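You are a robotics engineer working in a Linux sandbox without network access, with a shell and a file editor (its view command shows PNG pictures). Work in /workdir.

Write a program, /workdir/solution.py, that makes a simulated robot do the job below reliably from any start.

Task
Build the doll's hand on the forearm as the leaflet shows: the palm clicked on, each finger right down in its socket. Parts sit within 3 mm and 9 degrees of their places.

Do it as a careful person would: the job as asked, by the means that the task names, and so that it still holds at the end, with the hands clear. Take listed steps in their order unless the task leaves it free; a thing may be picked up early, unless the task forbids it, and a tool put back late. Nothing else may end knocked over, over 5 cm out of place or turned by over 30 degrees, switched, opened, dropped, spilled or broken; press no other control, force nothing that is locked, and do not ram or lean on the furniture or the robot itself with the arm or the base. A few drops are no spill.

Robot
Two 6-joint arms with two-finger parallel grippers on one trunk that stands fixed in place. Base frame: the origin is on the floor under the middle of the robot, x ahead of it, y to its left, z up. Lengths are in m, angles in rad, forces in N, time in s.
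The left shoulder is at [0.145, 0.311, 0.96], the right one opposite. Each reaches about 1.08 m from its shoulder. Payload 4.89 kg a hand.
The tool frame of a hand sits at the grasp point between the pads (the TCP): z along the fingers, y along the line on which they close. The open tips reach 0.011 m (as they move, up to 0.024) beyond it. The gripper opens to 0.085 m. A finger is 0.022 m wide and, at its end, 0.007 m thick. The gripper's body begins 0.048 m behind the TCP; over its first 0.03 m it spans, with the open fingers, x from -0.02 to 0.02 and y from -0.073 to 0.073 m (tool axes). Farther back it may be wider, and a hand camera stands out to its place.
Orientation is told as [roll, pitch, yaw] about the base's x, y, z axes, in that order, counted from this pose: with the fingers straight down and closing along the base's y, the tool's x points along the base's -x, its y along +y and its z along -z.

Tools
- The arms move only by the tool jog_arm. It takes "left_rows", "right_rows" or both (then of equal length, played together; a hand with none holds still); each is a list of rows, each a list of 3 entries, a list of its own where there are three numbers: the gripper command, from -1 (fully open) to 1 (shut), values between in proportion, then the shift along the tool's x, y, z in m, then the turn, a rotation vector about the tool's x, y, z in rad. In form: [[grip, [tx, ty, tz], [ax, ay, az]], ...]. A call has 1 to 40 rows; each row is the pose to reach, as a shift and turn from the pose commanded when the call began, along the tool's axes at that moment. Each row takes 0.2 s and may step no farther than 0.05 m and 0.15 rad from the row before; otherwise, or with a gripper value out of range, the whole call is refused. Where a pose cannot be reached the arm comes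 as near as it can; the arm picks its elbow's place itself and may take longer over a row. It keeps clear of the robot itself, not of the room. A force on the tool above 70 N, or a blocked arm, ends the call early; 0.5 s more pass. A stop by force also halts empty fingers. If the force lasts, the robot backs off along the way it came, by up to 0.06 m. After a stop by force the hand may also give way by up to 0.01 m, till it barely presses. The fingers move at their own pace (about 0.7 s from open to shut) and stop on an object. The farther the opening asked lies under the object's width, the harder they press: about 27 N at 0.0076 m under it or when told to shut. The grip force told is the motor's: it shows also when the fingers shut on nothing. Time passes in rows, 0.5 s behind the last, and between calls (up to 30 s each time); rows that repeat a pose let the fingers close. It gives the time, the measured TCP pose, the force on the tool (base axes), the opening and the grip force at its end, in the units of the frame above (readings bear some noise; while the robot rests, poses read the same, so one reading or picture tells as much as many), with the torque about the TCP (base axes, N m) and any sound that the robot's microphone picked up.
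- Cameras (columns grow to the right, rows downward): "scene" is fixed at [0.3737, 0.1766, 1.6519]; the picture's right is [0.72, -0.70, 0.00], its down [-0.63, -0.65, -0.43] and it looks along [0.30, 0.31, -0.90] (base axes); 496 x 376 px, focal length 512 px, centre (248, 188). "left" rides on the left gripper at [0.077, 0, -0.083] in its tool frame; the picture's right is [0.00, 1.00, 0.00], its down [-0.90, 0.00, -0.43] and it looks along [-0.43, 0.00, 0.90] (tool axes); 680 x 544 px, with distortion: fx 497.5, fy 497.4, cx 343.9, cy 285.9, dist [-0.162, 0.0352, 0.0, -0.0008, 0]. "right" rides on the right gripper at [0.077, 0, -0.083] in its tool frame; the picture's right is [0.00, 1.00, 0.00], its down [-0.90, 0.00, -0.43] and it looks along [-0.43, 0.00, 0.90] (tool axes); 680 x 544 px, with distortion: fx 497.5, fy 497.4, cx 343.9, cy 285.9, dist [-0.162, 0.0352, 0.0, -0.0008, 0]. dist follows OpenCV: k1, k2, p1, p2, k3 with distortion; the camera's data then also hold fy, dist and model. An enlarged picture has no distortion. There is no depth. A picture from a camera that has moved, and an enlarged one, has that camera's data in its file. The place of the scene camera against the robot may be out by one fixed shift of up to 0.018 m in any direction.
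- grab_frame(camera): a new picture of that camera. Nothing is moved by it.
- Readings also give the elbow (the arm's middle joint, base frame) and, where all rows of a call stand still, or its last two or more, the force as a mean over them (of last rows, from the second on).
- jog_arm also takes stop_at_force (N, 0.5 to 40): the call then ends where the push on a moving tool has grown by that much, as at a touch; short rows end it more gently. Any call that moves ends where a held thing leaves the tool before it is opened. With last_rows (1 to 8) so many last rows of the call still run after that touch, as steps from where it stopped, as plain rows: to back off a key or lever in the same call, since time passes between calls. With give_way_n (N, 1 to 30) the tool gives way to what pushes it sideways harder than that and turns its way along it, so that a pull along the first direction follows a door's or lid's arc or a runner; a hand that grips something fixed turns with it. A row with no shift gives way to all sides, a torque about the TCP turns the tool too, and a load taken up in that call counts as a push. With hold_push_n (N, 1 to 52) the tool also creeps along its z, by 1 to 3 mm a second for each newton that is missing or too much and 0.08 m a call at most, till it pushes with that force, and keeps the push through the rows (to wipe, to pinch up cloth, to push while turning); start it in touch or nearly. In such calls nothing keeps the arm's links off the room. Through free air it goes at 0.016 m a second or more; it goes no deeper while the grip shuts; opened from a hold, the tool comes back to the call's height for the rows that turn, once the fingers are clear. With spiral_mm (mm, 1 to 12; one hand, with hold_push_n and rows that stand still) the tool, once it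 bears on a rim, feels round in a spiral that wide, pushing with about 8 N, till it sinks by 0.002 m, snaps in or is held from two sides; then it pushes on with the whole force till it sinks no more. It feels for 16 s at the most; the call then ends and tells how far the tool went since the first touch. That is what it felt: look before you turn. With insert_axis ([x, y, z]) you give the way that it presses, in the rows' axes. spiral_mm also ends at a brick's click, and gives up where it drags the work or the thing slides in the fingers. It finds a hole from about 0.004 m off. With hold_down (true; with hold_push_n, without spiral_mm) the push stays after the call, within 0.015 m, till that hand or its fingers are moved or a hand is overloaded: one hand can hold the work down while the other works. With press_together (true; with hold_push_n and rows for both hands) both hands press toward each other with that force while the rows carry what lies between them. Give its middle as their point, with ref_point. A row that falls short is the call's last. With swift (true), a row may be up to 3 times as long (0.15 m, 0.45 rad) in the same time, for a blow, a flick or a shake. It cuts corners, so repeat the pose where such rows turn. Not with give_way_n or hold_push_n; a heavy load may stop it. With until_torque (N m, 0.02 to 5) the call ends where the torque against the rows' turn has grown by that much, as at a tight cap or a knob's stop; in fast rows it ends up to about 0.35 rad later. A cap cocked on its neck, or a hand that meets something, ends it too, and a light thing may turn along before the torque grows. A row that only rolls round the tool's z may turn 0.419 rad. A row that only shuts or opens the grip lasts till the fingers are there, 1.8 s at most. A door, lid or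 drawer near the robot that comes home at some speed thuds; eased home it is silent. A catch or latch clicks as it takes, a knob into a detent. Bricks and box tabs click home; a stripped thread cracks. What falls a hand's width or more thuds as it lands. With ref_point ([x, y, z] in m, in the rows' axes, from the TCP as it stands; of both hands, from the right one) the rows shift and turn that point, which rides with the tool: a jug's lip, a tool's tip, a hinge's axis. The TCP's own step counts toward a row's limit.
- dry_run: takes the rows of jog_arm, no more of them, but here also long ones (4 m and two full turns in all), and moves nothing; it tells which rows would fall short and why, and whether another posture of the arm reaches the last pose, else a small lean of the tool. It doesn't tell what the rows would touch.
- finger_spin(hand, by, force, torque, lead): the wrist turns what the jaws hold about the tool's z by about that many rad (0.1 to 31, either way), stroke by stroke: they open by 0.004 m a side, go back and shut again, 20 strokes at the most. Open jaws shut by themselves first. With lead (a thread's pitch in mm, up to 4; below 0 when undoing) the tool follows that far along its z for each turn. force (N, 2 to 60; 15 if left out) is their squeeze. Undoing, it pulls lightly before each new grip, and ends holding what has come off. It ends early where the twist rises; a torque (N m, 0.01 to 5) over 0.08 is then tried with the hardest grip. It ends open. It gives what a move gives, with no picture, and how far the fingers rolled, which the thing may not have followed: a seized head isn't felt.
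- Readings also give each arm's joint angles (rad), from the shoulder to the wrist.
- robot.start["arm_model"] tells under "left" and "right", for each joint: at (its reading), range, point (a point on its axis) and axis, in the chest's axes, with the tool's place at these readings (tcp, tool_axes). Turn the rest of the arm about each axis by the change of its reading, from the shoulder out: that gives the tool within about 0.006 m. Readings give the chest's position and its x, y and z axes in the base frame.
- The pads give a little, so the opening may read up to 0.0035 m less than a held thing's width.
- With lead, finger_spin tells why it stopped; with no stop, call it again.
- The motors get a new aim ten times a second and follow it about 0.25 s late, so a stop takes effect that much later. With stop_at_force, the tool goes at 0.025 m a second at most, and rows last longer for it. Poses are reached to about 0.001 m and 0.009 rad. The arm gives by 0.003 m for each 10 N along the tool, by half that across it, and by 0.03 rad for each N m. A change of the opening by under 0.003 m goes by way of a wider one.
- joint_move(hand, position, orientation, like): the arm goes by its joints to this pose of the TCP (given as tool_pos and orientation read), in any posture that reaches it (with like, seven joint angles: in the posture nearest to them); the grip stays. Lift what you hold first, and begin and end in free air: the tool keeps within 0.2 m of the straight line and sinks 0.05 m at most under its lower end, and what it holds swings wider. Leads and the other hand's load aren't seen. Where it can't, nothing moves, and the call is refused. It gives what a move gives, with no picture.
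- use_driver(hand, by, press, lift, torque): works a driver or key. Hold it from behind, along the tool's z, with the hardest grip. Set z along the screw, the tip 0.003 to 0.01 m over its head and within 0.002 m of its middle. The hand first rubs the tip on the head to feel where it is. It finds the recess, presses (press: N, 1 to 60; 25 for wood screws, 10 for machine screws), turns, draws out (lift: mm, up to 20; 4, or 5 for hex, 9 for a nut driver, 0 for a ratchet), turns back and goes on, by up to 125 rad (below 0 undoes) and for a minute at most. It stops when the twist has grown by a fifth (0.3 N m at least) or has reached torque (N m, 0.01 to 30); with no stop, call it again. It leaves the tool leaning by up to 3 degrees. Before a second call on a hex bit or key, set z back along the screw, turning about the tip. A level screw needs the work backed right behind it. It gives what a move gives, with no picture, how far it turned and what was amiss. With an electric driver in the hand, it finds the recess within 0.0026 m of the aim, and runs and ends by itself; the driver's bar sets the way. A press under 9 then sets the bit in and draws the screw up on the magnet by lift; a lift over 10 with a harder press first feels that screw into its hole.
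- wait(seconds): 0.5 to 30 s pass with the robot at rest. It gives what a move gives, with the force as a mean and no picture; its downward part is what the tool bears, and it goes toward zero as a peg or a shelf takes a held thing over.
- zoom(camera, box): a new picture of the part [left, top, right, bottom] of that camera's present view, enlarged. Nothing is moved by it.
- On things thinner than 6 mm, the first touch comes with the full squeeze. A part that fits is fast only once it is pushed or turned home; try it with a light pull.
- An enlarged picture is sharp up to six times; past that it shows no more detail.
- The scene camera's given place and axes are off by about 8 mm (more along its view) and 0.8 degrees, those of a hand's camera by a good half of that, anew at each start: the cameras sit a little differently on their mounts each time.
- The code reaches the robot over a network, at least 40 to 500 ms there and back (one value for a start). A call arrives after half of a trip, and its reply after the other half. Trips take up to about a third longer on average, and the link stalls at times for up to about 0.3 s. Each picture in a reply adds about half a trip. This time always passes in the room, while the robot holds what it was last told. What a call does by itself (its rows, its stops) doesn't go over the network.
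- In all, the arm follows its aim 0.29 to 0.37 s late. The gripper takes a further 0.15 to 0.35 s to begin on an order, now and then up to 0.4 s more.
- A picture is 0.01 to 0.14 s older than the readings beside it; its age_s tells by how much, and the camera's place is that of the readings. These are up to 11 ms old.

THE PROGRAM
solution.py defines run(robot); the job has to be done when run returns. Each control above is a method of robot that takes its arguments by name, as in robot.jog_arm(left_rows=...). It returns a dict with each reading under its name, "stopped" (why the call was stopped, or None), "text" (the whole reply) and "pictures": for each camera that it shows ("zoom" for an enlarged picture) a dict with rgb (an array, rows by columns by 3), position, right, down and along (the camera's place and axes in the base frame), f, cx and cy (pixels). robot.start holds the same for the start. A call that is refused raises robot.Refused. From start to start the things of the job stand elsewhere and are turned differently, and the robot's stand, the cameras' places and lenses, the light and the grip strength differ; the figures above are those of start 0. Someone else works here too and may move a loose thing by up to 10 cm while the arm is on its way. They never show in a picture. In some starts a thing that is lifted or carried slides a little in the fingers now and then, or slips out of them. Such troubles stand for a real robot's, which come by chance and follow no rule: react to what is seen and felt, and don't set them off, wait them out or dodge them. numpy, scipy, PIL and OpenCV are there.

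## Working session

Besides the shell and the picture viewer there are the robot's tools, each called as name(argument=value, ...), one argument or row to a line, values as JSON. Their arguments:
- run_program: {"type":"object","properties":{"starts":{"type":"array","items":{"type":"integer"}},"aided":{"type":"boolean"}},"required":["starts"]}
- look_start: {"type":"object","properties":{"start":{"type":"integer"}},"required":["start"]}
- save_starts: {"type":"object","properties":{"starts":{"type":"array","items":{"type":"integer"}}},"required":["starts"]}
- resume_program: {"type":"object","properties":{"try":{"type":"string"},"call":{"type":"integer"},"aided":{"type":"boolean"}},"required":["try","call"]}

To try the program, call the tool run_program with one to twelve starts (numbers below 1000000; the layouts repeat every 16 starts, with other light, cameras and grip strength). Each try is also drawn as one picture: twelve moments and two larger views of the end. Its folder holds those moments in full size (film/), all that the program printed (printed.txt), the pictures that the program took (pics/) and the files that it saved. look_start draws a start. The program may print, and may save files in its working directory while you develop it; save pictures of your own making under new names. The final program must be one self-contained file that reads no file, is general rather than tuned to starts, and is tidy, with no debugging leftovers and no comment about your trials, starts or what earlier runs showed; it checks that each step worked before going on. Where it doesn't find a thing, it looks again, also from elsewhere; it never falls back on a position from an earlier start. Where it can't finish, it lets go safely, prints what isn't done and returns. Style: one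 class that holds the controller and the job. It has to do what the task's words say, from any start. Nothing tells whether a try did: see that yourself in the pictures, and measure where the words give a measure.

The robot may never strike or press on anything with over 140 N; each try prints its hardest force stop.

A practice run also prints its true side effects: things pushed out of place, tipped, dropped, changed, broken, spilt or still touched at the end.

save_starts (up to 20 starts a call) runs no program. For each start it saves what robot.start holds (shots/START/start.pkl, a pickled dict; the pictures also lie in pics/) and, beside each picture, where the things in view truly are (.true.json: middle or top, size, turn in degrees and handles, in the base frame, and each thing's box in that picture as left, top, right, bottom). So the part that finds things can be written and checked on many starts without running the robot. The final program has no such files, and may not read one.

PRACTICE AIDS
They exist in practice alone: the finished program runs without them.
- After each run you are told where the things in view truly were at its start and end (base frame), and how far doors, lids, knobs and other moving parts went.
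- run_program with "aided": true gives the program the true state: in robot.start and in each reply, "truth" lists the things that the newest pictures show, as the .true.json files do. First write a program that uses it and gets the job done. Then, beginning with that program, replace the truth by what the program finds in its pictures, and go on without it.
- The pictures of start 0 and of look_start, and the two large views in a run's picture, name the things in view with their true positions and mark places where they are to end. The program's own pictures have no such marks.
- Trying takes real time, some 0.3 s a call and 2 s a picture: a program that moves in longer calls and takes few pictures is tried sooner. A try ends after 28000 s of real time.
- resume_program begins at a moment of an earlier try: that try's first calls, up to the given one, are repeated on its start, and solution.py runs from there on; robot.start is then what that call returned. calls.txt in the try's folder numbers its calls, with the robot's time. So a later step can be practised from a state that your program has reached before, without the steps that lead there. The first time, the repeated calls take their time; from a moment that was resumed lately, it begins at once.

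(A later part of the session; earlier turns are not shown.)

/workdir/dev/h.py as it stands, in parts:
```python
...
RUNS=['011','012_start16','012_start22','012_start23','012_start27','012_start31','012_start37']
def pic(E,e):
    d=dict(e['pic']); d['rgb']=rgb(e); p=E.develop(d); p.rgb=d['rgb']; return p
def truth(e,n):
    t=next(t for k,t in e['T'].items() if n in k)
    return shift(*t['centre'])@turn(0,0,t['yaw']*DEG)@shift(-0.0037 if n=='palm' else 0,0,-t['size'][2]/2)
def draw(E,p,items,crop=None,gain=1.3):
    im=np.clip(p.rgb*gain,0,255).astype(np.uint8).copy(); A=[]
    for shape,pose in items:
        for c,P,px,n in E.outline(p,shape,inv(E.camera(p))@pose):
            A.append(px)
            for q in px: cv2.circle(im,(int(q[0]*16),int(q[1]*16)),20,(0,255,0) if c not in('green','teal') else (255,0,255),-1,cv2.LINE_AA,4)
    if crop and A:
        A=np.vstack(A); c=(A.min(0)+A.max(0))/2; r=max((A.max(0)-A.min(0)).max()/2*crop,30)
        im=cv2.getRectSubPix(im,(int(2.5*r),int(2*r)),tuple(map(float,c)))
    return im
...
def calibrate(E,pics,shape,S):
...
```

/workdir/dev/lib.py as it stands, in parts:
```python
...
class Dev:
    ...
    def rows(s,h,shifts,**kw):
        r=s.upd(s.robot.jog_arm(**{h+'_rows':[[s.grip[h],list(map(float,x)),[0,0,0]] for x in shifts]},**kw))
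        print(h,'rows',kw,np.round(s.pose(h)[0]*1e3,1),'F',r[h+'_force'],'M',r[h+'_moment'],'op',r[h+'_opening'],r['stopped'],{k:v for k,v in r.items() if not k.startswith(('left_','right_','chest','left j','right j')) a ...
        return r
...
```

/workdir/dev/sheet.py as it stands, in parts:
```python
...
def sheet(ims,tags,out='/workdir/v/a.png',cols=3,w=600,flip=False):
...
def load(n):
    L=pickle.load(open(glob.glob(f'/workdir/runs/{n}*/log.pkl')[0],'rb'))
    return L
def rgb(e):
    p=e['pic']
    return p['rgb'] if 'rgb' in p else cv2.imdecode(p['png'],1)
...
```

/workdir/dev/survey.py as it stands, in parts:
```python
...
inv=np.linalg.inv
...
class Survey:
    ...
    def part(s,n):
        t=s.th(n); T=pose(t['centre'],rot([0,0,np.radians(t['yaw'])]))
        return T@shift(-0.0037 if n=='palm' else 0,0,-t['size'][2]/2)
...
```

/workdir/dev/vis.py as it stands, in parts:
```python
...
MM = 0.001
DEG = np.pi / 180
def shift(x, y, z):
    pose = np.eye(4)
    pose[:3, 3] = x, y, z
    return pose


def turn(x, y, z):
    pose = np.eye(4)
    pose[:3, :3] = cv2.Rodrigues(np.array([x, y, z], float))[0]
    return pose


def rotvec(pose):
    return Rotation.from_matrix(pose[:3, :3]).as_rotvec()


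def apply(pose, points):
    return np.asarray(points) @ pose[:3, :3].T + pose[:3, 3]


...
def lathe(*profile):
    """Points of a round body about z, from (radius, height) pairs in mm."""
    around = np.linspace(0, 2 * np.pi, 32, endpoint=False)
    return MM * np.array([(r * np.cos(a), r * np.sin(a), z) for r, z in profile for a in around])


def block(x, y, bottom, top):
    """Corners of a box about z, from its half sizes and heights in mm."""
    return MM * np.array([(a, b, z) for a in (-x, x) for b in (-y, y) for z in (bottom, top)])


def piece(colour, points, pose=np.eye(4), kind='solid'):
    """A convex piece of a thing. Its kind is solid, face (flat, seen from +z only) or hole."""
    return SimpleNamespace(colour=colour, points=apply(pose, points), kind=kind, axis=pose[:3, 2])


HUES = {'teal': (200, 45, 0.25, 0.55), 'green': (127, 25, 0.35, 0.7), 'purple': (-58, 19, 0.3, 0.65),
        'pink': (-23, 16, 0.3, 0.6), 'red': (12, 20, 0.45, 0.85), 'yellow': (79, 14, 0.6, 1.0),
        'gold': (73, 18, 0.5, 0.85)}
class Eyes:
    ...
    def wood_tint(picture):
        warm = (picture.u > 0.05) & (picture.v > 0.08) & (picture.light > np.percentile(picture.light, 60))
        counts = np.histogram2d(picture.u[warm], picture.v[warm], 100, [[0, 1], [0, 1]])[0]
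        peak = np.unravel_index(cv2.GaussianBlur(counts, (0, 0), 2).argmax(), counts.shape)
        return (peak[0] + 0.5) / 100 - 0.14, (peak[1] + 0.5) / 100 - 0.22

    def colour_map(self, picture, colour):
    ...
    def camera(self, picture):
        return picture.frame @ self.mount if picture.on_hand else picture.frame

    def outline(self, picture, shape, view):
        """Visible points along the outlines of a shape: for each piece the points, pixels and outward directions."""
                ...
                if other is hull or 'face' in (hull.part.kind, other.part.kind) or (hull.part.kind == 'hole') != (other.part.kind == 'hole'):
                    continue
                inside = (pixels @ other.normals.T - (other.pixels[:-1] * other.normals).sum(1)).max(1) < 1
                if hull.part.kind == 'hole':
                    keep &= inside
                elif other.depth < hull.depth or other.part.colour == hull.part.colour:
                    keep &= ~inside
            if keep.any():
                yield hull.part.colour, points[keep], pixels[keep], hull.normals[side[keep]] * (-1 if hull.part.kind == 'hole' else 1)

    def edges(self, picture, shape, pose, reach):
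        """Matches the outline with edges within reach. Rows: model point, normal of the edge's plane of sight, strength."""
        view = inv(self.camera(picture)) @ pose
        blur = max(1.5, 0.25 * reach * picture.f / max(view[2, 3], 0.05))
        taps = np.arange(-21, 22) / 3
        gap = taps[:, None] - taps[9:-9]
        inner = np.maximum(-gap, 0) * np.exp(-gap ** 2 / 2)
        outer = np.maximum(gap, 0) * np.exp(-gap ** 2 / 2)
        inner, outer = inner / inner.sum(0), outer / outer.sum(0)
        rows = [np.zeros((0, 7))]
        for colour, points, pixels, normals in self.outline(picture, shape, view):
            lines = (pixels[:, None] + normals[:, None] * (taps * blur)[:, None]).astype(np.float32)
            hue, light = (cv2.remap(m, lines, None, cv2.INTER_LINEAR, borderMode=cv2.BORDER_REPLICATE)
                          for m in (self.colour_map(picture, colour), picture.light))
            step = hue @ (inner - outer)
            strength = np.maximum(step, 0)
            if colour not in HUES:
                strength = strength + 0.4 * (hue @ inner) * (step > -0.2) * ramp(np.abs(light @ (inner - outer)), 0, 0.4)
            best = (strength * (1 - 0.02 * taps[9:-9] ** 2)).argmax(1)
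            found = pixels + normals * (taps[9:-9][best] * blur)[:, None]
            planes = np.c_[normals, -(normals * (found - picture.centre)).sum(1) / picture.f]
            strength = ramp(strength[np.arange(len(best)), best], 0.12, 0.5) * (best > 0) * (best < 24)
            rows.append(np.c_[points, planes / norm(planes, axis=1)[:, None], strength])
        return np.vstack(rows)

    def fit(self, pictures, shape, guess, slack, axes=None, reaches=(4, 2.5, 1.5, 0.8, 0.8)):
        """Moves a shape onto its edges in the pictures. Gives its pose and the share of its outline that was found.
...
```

View /workdir/v/a.png

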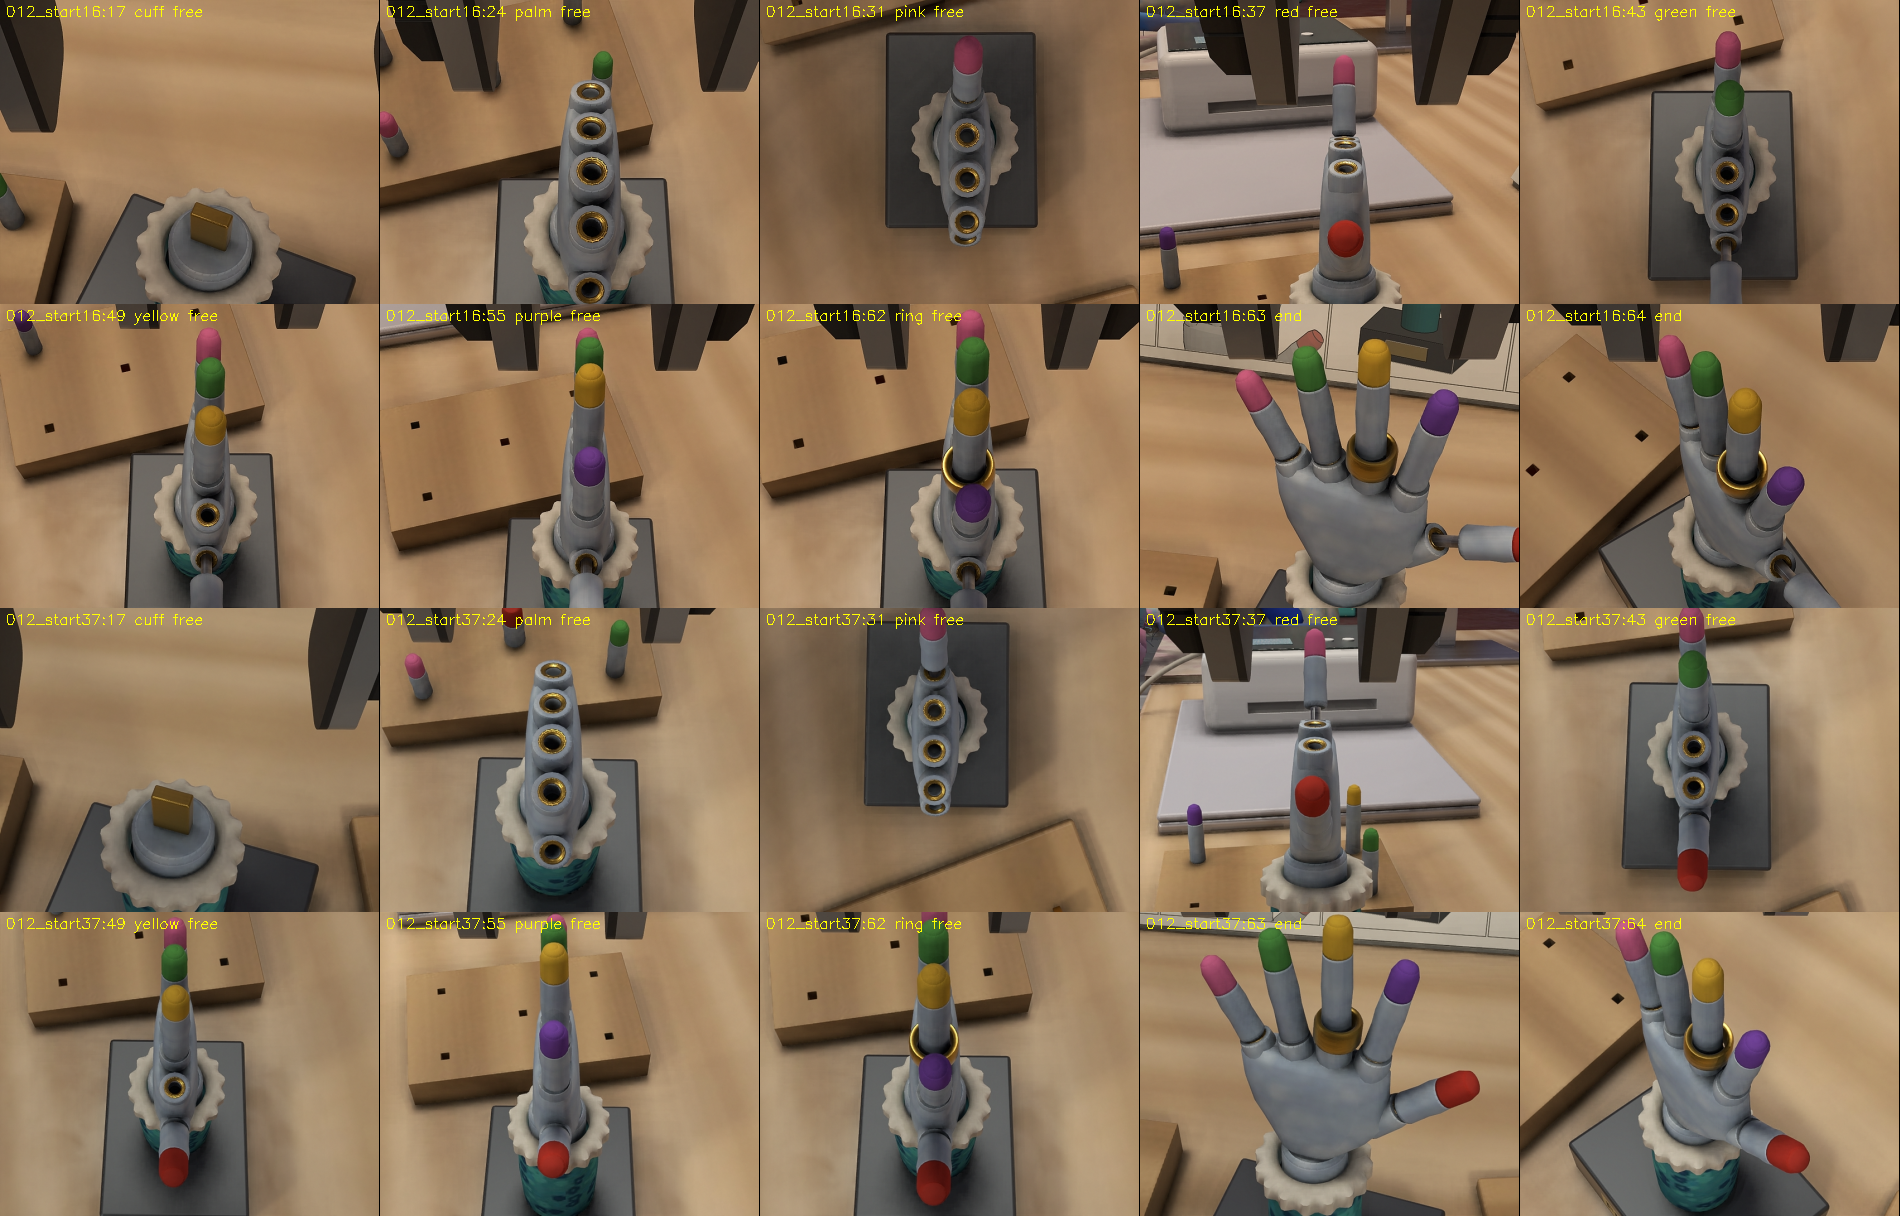

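```bash
cd /workdir/dev; python3 - <<'E'
import re
s=open('vis.py').read()
s=s.replace("yield hull.part.colour, points[keep]","yield hull.part, points[keep]")
s=s.replace("for colour, points, pixels, normals in self.outline(picture, shape, view):","for part, points, pixels, normals in self.outline(picture, shape, view):")
s=s.replace("self.colour_map(picture, colour), picture.light))","self.colour_map(picture, part.colour), picture.light))")
s=s.replace("            if colour not in HUES:\n                strength","            if part.colour not in HUES:\n                strength")
open('vis.py','w').write(s)
s=open('h.py').read()
s=s.replace("if c not in('green','teal')","if c.colour not in('green','teal')")
s+='''
def tagged(E,p,shape,T,reach):
    idx=np.concatenate([[[i for i,q in enumerate(shape) if q is c][0]]*len(P) for c,P,_,_ in E.outline(p,shape,inv(E.camera(p))@T)]+[[]]).astype(int)
    return E.edges(p,shape,T,reach*MM),idx
def support(shape,view,rows,idx):
    r=np.zeros(len(rows))
    for i in set(idx):
        d=rows[idx==i,3:6]@apply(view,shape[i].points).T
        r[idx==i]=d.min(1) if shape[i].kind=='hole' else d.max(1)
    return r*np.sqrt(rows[:,6])/MM
'''
open('h.py','w').write(s)
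E
cat > h2.py <<'E'
from h import *
CAL=pickle.load(open('/workdir/v/cal.pkl','rb'))
R=[n for n in RUNS if '31' not in n]
def sh(x): return [piece('teal',lathe((x[0],x[4]),(x[1],x[13]),(x[12],x[5]))),piece('plain',block(x[2],x[3],0,x[4])),piece('plain2',lathe((x[6],x[5]),(x[6],x[7]),(x[8],92))),piece('gold',block(x[9],x[10],92,x[11]))]
x0=np.array([16,16,45,35,25,74.5,11,90,9.3,4.8,1.9,107,15,73.]); x=x0.copy()
D=[]
for n in R:
    L=load(n); E=Eyes(); E.tint,E.mount,S=CAL[n]; D.append([E,[pic(E,e) for e in L if e['tag']=='cal'],S])
for it,reach in enumerate([2,1.5,1,0.8]):
    M=[[tagged(E,p,sh(x),S,reach) for p in P] for E,P,S in D]
    def un(v,k):
        w=v[len(x0)+10*k:][:10]*MM; return D[k][0].mount@shift(*w[:3])@turn(*w[3:6]),shift(*w[6:9])@D[k][2]@turn(0,0,w[9])
    def res(v):
        s=sh(v[:len(x0)]); out=[0.1*(v[:len(x0)]-x0)]
        for k,(E,P,S) in enumerate(D):
            m,T=un(v,k); out+=[support(s,inv(p.frame@m)@T,*M[k][j]) for j,p in enumerate(P)]
        return np.concatenate(out)
    r=least_squares(res,np.r_[x,np.zeros(10*len(D))],loss='soft_l1',f_scale=0.1,max_nfev=12)
    x=r.x[:len(x0)]
    for k in range(len(D)): D[k][0].mount,D[k][2]=un(r.x,k)
    print(x,np.median(abs(r.fun)))
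for n,(E,P,S) in zip(R,D):
    print(n,E.mount[:3,3]*1e3,rotvec(E.mount)*1e3,S[:3,3]*1e3); CAL[n]=(E.tint,E.mount,S)
pickle.dump(CAL,open('/workdir/v/cal.pkl','wb'))
out=[draw(E,p,[(sh(x),S)]) for E,P,S in D[:2] for p in P]
sheet(out,['']*12,cols=4,w=480,flip=True)
E
time python3 h2.py
```

```text
[ 16.2   16.57  44.19  34.26  24.98  73.75  11.32  89.27   9.52   4.67   1.7  106.24  15.    71.44] 0.08991590220953725
[ 16.22  16.75  44.18  34.32  25.2   73.65  11.32  89.13   9.55   4.67   1.71 106.14  15.61  69.12] 0.09520593279656824
[ 16.22  16.89  44.27  34.42  25.16  73.61  11.33  88.96   9.6    4.68   1.72 106.18  15.85  67.22] 0.09420154467547447
[ 16.22  17.03  44.23  34.34  25.04  73.58  11.35  88.8    9.66   4.69   1.71 106.19  16.02  65.03] 0.08811649925176102
011 [ 3.68 -4.94  4.68] [ 0.6  -2.03  2.79] [627.13 422.2  730.32]
012_start16 [3.75 2.26 8.84] [ 5.64  6.6  -9.83] [681.   384.71 730.64]
012_start22 [ 1.92 -2.29  0.64] [ 4.62 -5.47  5.74] [656.07 370.22 730.31]
012_start23 [ 4.78 -0.39 12.07] [-0.57  0.38 -2.61] [597.93 380.76 730.38]
012_start27 [4.48 0.99 9.83] [-0.36  0.33  1.72] [824.74 205.86 730.5 ]
012_start37 [-2.9  -6.97 -0.56] [ 5.25 -7.26 -1.73] [633.92 415.21 730.39]
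real	0m19.566s
user	0m24.830s
sys	0m0.992s
```

View /workdir/v/a.png

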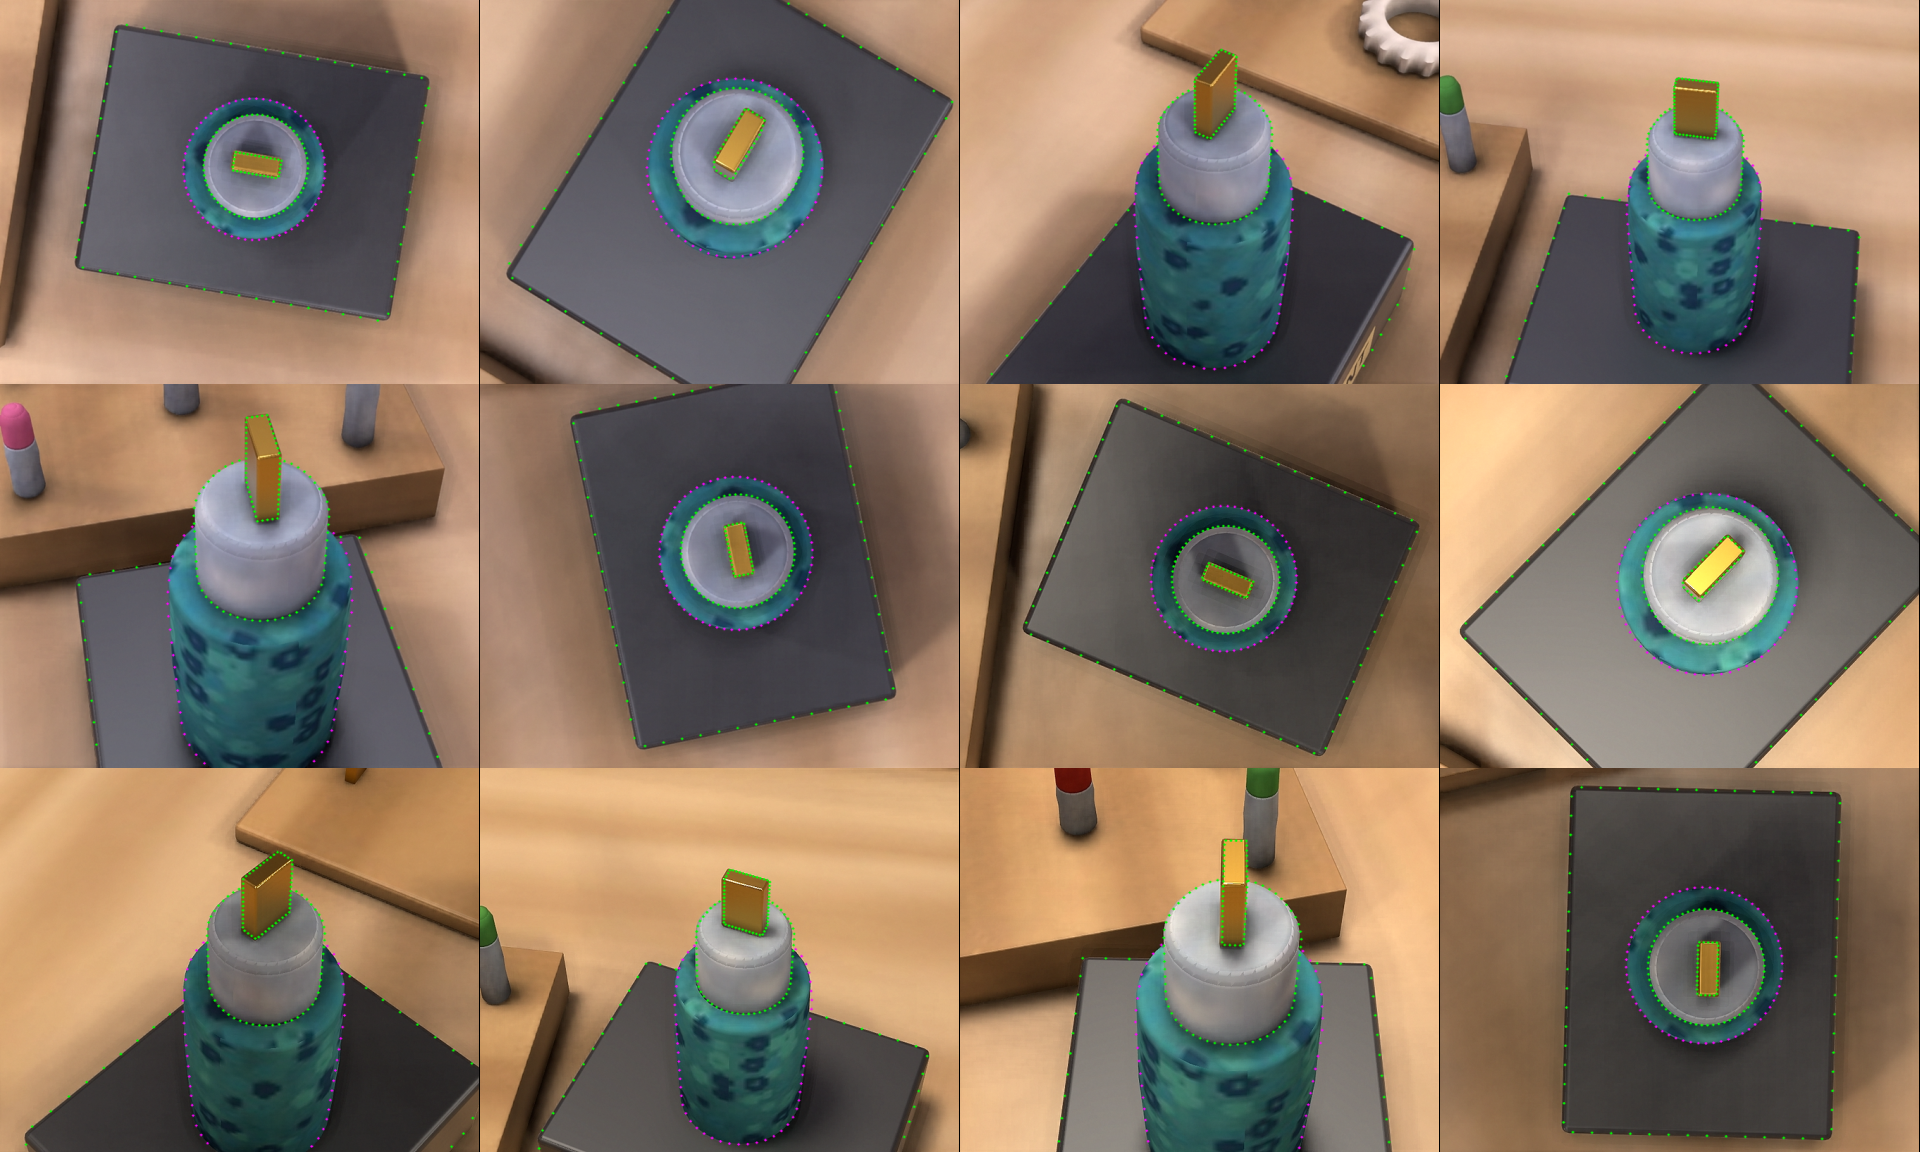

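```bash
cd /workdir/dev; cat > /tmp/a.py <<'E'
from h import *
out=[];tags=[]
for n,tg in [('012_start37','end'),('012_start16','palm look'),('012_start16','palm pre'),('012_start22','palm look'),('012_start23','palm pre'),('012_start27','palm look'),('012_start22','palm stand'),('012_start22','palm lifted')]:
    L=load(n)
    for e in L:
        if e['tag']==tg: out.append(rgb(e)); tags.append(n+tg)
sheet(out,tags,cols=3,w=640,flip=True)
print([ (i,e['tag']) for i,e in enumerate(load('006'))])
print([ (i,e['tag']) for i,e in enumerate(load('012_start27'))])
E
PYTHONPATH=. python3 /tmp/a.py
```

```text
Traceback (most recent call last):
  File "/tmp/a.py", line 1, in <module>
    from h import *
  File "/workdir/dev/h.py", line 2, in <module>
    from vis import *
  File "/workdir/dev/vis.py", line 2, in <module>
    import cv2
ModuleNotFoundError: No module named 'cv2'
```

View /workdir/v/a.png

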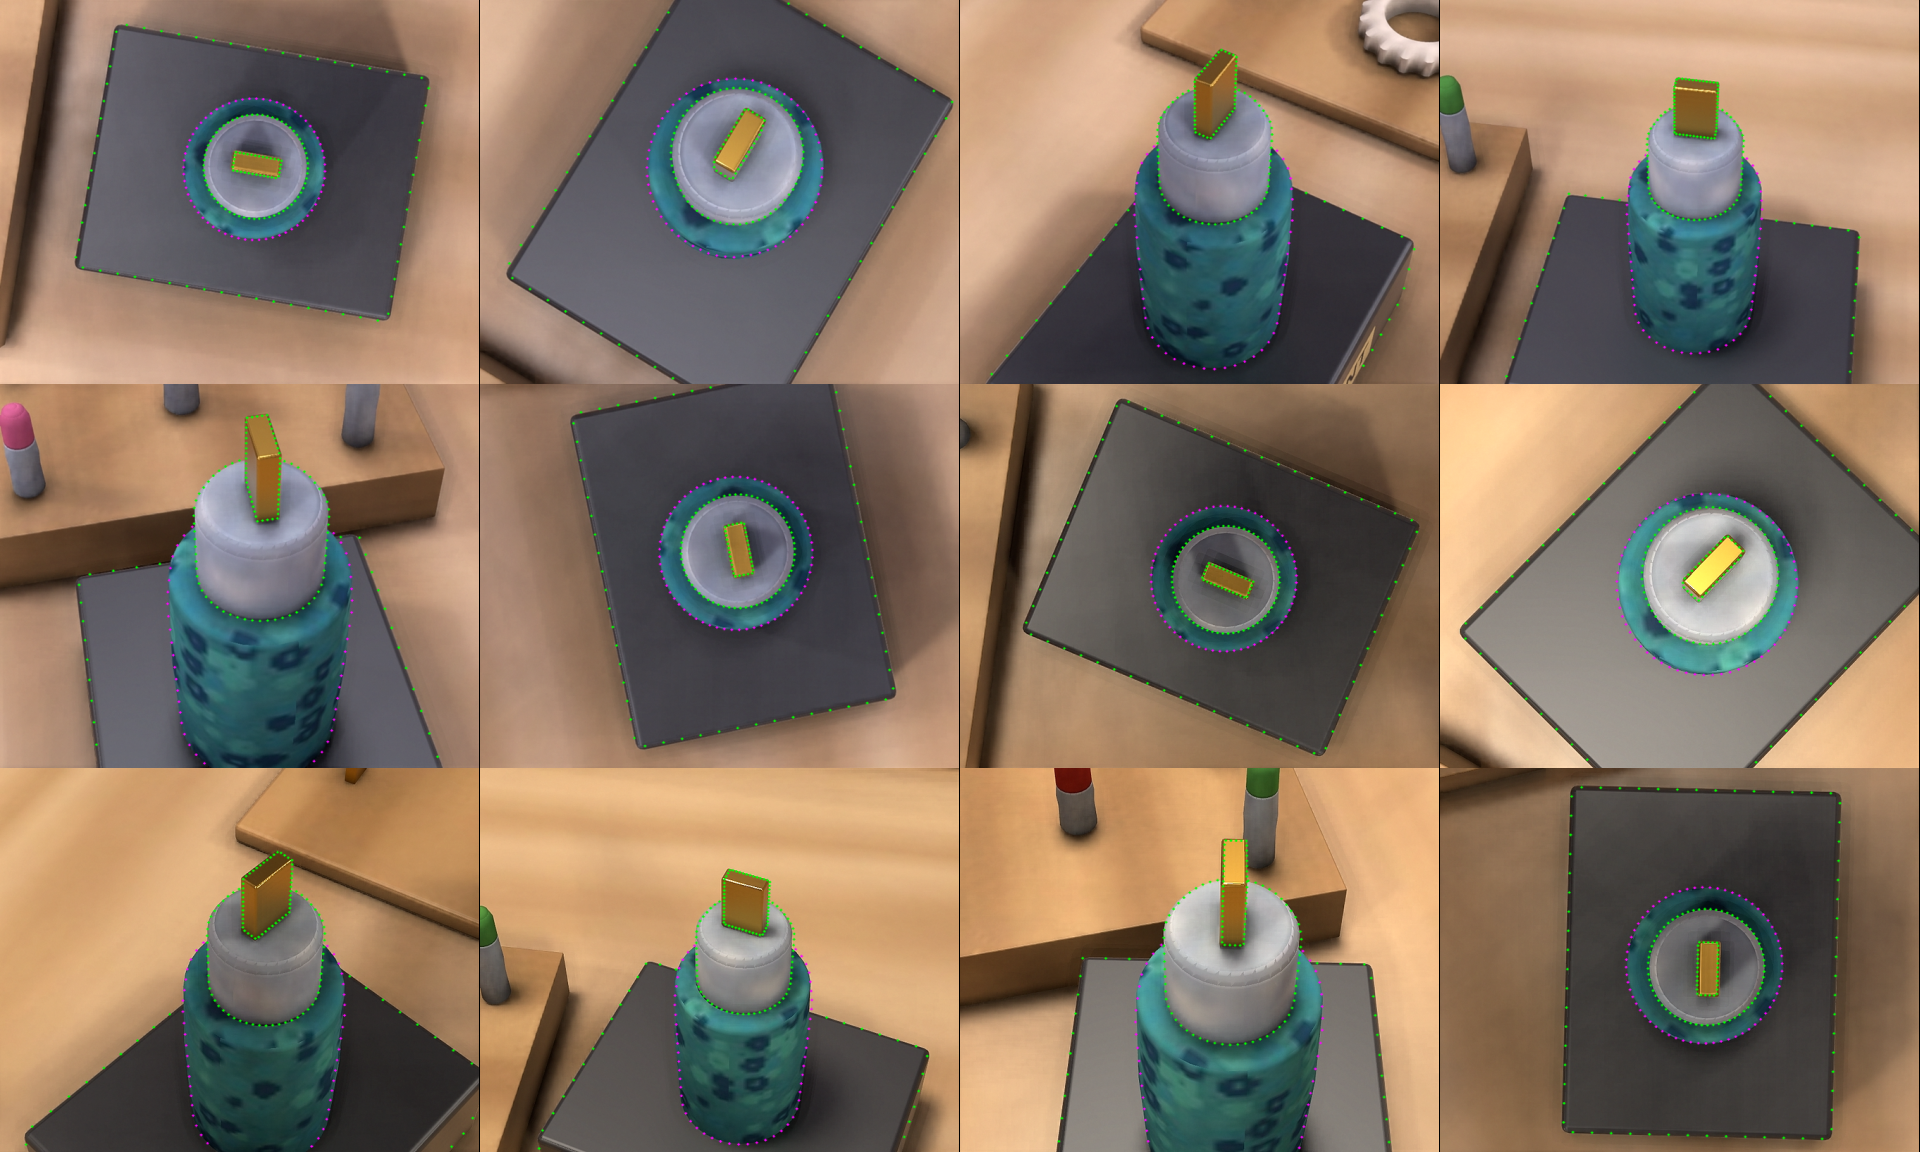

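```bash
cd /workdir/dev; cp /tmp/a.py a.py; python3 a.py | cut -c1-700
```

```text
[(0, 'palm -75 0'), (1, 'palm -75 30'), (2, 'palm -75 55'), (3, 'palm -75 -20'), (4, 'palm -30 40'), (5, 'palm 15 0'), (6, 'palm 15 45'), (7, 'palm 15 -20'), (8, 'palm 60 20'), (9, 'palm 105 0'), (10, 'palm 105 35'), (11, 'palm -120 25'), (12, 'wide')]
[(0, 'start scene'), (1, 'start right'), (2, 'start left'), (3, 'over'), (4, 'cal'), (5, 'cal'), (6, 'cal'), (7, 'cal'), (8, 'cal'), (9, 'cal'), (10, 'pads'), (11, 'cuff look'), (12, 'cuff pre'), (13, 'cuff held'), (14, 'cuff lifted'), (15, 'cuff stand'), (16, 'palm look'), (17, 'palm pre'), (18, 'palm held'), (19, 'palm lifted'), (20, 'palm stand'), (21, 'pink look'), (22, 'pink pre'), (23, 'pink held'), (24, 'pink lifted'), (25, 'pink stand'), (26, 'pink hover'), (27, 'pink free'), (28, 'red pre'), (29, 'red held'), (30, 'red lifted'), (31, 'red stand'), (32, 'red hover'), (33, 'red free'), (34, 'green pre'), (35, 'green held'), (36, 'green lifted'), (37, 'green stand'), (38, 'green hover'
```

View /workdir/v/a.png

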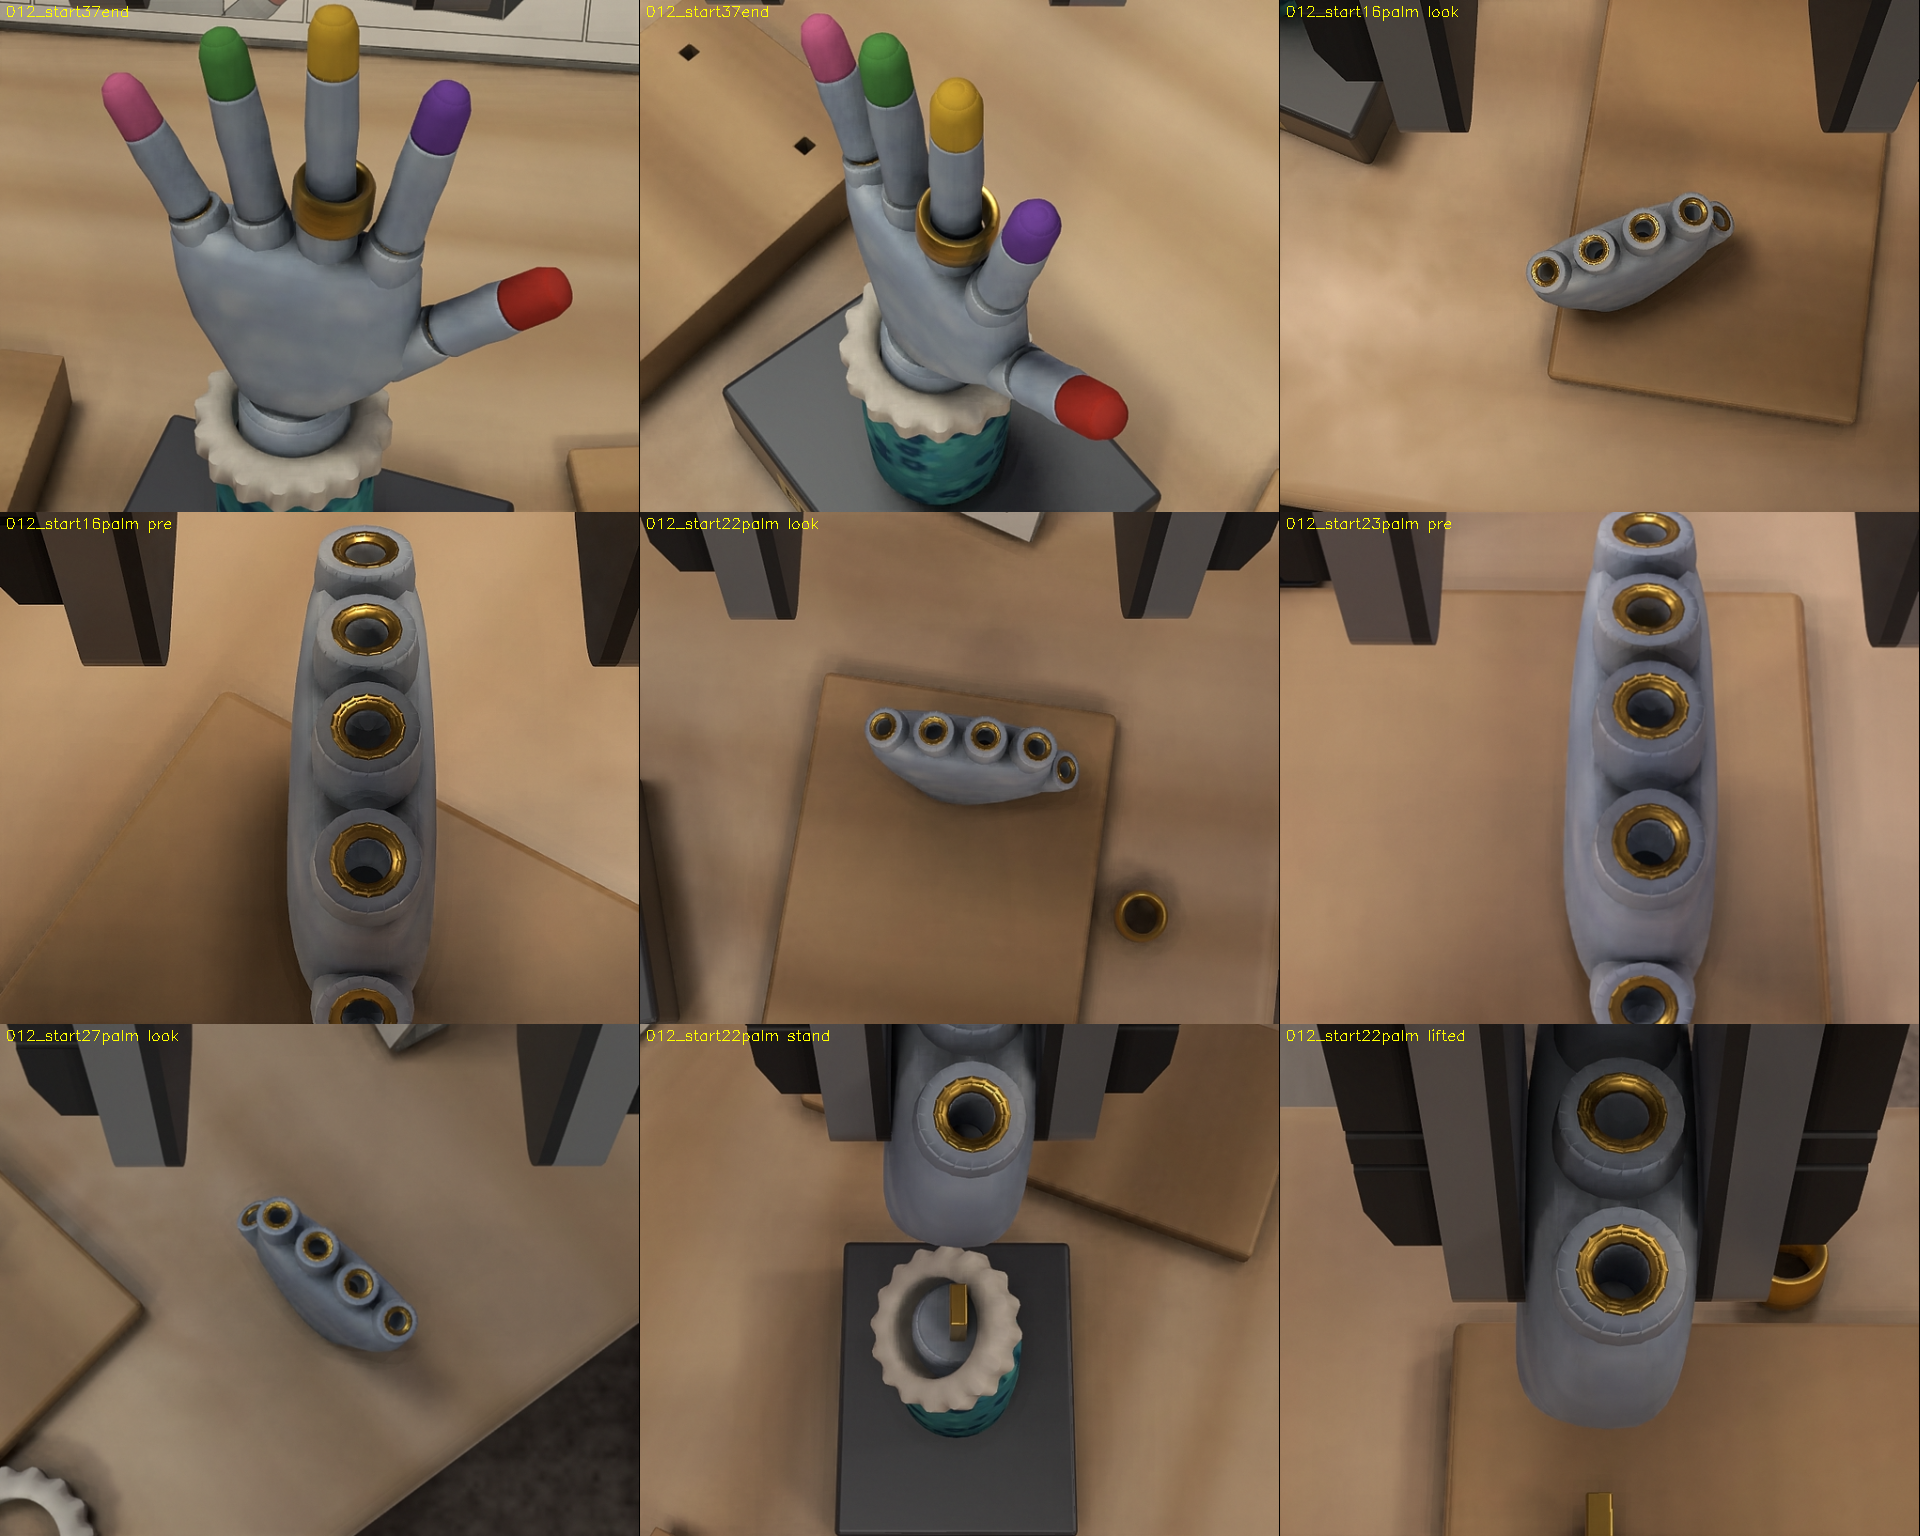

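```bash
cd /workdir/dev; cat >> h.py <<'E'
CAL=pickle.load(open('/workdir/v/cal.pkl','rb'))
def eyes(n):
    E=Eyes(); E.tint,E.mount,S=CAL[n]; return E,S,load(n)
def bundle(fn,x0,G,reaches=(2,1.5,1,0.8),prior=0.15,mount=()):
    """G: list of [E,pics,pose,slack]"""
    x0=np.array(x0,float); x=x0.copy(); n=len(x0); G0=[g[2].copy() for g in G]; w=np.zeros(6*len(G)+6)
    for reach in reaches:
        s=fn(x); M=[[tagged(E,p,s,T,reach) for p in P] for E,P,T,_ in G]
        def un(v,k):
            q=v[n+6*k:][:6]*[MM,MM,MM,DEG,DEG,DEG]; return G0[k]@shift(*q[:3])@turn(*q[3:])
        def mo(v,k):
            q=v[-6:]*MM; return shift(*q[:3])@turn(*q[3:]) if k in mount else G[k][0].mount
        def res(v):
            s=fn(v[:n]); out=[prior*(v[:n]-x0),0.01*v[-6:]]
            for k,(E,P,T,sl) in enumerate(G):
                T=un(v,k); m=mo(v,k); out+=[support(s,inv(p.frame@m)@T,*M[k][j]) for j,p in enumerate(P)]+[0.3*v[n+6*k:][:6]/sl]
            return np.concatenate(out)
        r=least_squares(res,np.r_[x,w],loss='soft_l1',f_scale=0.12,max_nfev=8); x,w=r.x[:n],r.x[n:]
        for k in range(len(G)):
            G[k][2]=un(r.x,k); G[k][0].mount=mo(r.x,k)
        print(x,'%.3f'%np.median(abs(r.fun)))
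    return x
def oval(*sections,p=0.8):
    a=np.linspace(0,2*np.pi,32,endpoint=False); c,s=np.cos(a),np.sin(a)
    return MM*np.array([(x*np.sign(u)*abs(u)**p,y*np.sign(v)*abs(v)**p,z) for x,y,z in sections for u,v in zip(c,s)])
E
cat > h3.py <<'E'
from h import *
def fn(x):
    s=[piece('plain',oval((x[0],x[1],0),(x[2],x[3],8),(x[4],x[5],16),(x[6],x[7],27),(x[8],x[9],x[10]),p=x[11]/10))]
    for i in range(5):
        T=shift(x[15+3*i]*MM,0,x[16+3*i]*MM)@turn(0,x[17+3*i]*DEG,0)
        s+=[piece('plain',lathe((x[12],-8),(x[12],x[13]),(x[12]-0.6,x[13]+0.6)),T),piece('gold',lathe((x[14],0)),T,'face')]
    return s
x0=[11,8,16,8.5,20,8.5,23,8,22.5,6.5,38,8, 5.2,-1,3.43, -18.35,42.2,-21.5,-6.2,45.6,-10.5,6.14,48,0,18.5,45.2,11.8,27.45,25.3,42]
G=[]
for n in ['012_start16','012_start22','012_start23','012_start27','012_start37']:
    E,S,L=eyes(n); es=[e for e in L if e['tag'] in('palm look','palm pre')]
    P=[pic(E,e) for e in es]; T,q=E.fit(P,fn(x0),truth(es[-1],'palm'),(2,2,1,1,1,3),reaches=(2.5,1.5,0.8)); print(n,q,(inv(truth(es[-1],'palm'))@T)[:3,3]*1e3)
    G.append([E,P,T,np.array([2,2,.3,.3,.3,3])])
    if n in('012_start16','012_start37'):
        G.append([E,[pic(E,e) for e in L if e['tag'] in('palm free',)],S@shift(0,0,0.0916),np.array([.5,.5,.2,.3,.3,3])])
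L=load('006'); E=Eyes(); E.tint=E.wood_tint(pic(E,L[0])); P=[pic(E,e) for e in L[:12]]; print(L[0].keys())
T=None
try: T=truth(L[0],'palm')
except Exception as e: print(e); 
if T is None:
    import json
    t=[t for t in json.load(open('/workdir/shots/2/pics/000_scene.true.json')) if 'palm' in t['name']]; print(t)
else:
    rows=[]
    for p in P:
        U,q=E.fit([p],fn(x0),T,(10,10,10,2,2,3),reaches=(10,7,4,2.5,1.5,0.8,0.8)); rows.append(E.edges(p,fn(x0),U,0.8*MM)); print('%.2f'%q,end=' ')
    for it in range(2):
        poses,solve=calibrate(E,P,None,T); r=solve(rows); E.mount,T=poses(r.x); rows=[E.edges(p,fn(x0),T,1.5*MM) for p in P]
    G.append([E,P,T,np.array([2,2,.3,.3,.3,3])])
x=bundle(fn,x0,G,reaches=(2,1.5,1))
out=[draw(E,p,[(fn(x),T)],1.2) for E,P,T,_ in G[::-1] for p in P][:20]
sheet(out,['']*20,cols=5,w=380,flip=True)
E
time python3 h3.py
```

```text
012_start16 0.6229488598043712 [-0.36 -0.45  0.84]
012_start22 0.6770319049495408 [ 1.38  0.01 -0.81]
012_start23 0.6525059293287223 [ 0.61 -0.93  0.23]
012_start27 0.5800783430534296 [-0.33  0.57  0.38]
012_start37 0.6069270630944852 [0.78 0.32 0.27]
dict_keys(['tag', 'pic', 'hand', 'pose', 'T'])
Traceback (most recent call last):
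  File "/workdir/dev/h3.py", line 22, in <module>
    t=[t for t in json.load(open('/workdir/shots/2/pics/000_scene.true.json')) if 'palm' in t['name']]; print(t)
                                                                                            ~^^^^^^^^
TypeError: string indices must be integers, not 'str'

real	0m1.097s
user	0m1.039s
sys	0m0.207s
```

```bash
cd /workdir/dev; python3 - <<'E'
from h import *
L=load('006'); print(L[0]['T'] if not isinstance(L[0]['T'],dict) else [v for k,v in L[0]['T'].items() if 'palm' in k], L[0]['hand'], {k:v for k,v in L[0]['pic'].items() if k!='rgb'})
import json; j=json.load(open('/workdir/shots/2/pics/000_scene.true.json')); print(str(j)[:600])
E
```

```text
[] left {'position': array([0.7 , 0.21, 0.98]), 'right': array([ 0.97,  0.26, -0.  ]), 'down': array([ 0.26, -0.97, -0.  ]), 'along': array([-0.,  0., -1.]), 'f': 1715.7, 'cx': 330.5, 'cy': 260.0, 'age_s': 0.049}
{'time_s': 0.0, 'things': [{'name': 'forearm stand', 'centre': [0.662, 0.373, 0.783], 'size': [0.09, 0.07, 0.107], 'yaw': -99.0, 'tilt': 0, 'foot_top_z': [0.73, 0.837], 'box': [250, 211, 306, 263]}, {'name': 'lace cuff', 'centre': [0.637, 0.256, 0.743], 'size': [0.039, 0.039, 0.01], 'yaw': -104.0, 'tilt': 0, 'foot_top_z': [0.738, 0.748], 'box': [322, 255, 343, 277]}, {'name': 'purple-tipped finger', 'centre': [0.646, 0.525, 0.761], 'size': [0.008, 0.008, 0.048], 'yaw': -103.0, 'tilt': 0, 'foot_top_z': [0.737, 0.785], 'box': [199, 216, 204, 224]}, {'name': 'pink-tipped finger', 'centre': [0.636
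```

```bash
cd /workdir/dev; python3 - <<'E'
s=open('h3.py').read()
a=s.index("T=None\n"); b=s.index("    rows=[]\n")
s=s[:a]+"import json\nT=truth({'T':{t['name']:t for t in json.load(open('/workdir/shots/2/pics/000_scene.true.json'))['things']}},'palm')\nif 1:\n"+s[b:]
open('h3.py','w').write(s)
E
time python3 h3.py
```

```text
012_start16 0.6229488598043712 [-0.36 -0.45  0.84]
012_start22 0.6770319049495408 [ 1.38  0.01 -0.81]
012_start23 0.6525059293287223 [ 0.61 -0.93  0.23]
012_start27 0.5800783430534296 [-0.33  0.57  0.38]
012_start37 0.6069270630944852 [0.78 0.32 0.27]
dict_keys(['tag', 'pic', 'hand', 'pose', 'T'])
0.36 0.79 0.10 0.76 0.76 0.79 0.71 0.16 0.21 0.17 0.73 0.79 [ 10.23   8.24  15.78   8.65  20.34   8.51  23.44   7.96  23.42   6.82  37.8    7.09   5.26  -0.61   3.3  -19.79  41.89 -21.37  -7.61  45.27  -9.09   4.81  47.74   1.14
  17.21  45.    11.43  26.21  25.1   41.52] 0.111
[  8.52   8.22  15.37   8.68  20.49   8.49  23.54   7.97  22.63   7.05  37.33   6.8    5.21  -0.4    3.26 -19.95  42.   -19.84  -7.77  45.39  -9.2    4.66  47.86   1.56
  17.06  45.1   12.43  26.01  25.07  41.52] 0.104
[  8.24   8.21  15.36   8.69  20.55   8.48  23.39   7.98  22.96   7.08  37.18   6.7    5.2   -0.4    3.24 -20.09  41.96 -20.18  -7.91  45.37  -9.41   4.53  47.86   1.43
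  16.95  45.09  12.57  25.9   25.06  41.37] 0.099
real	0m10.608s
user	0m12.511s
sys	0m0.459s
```

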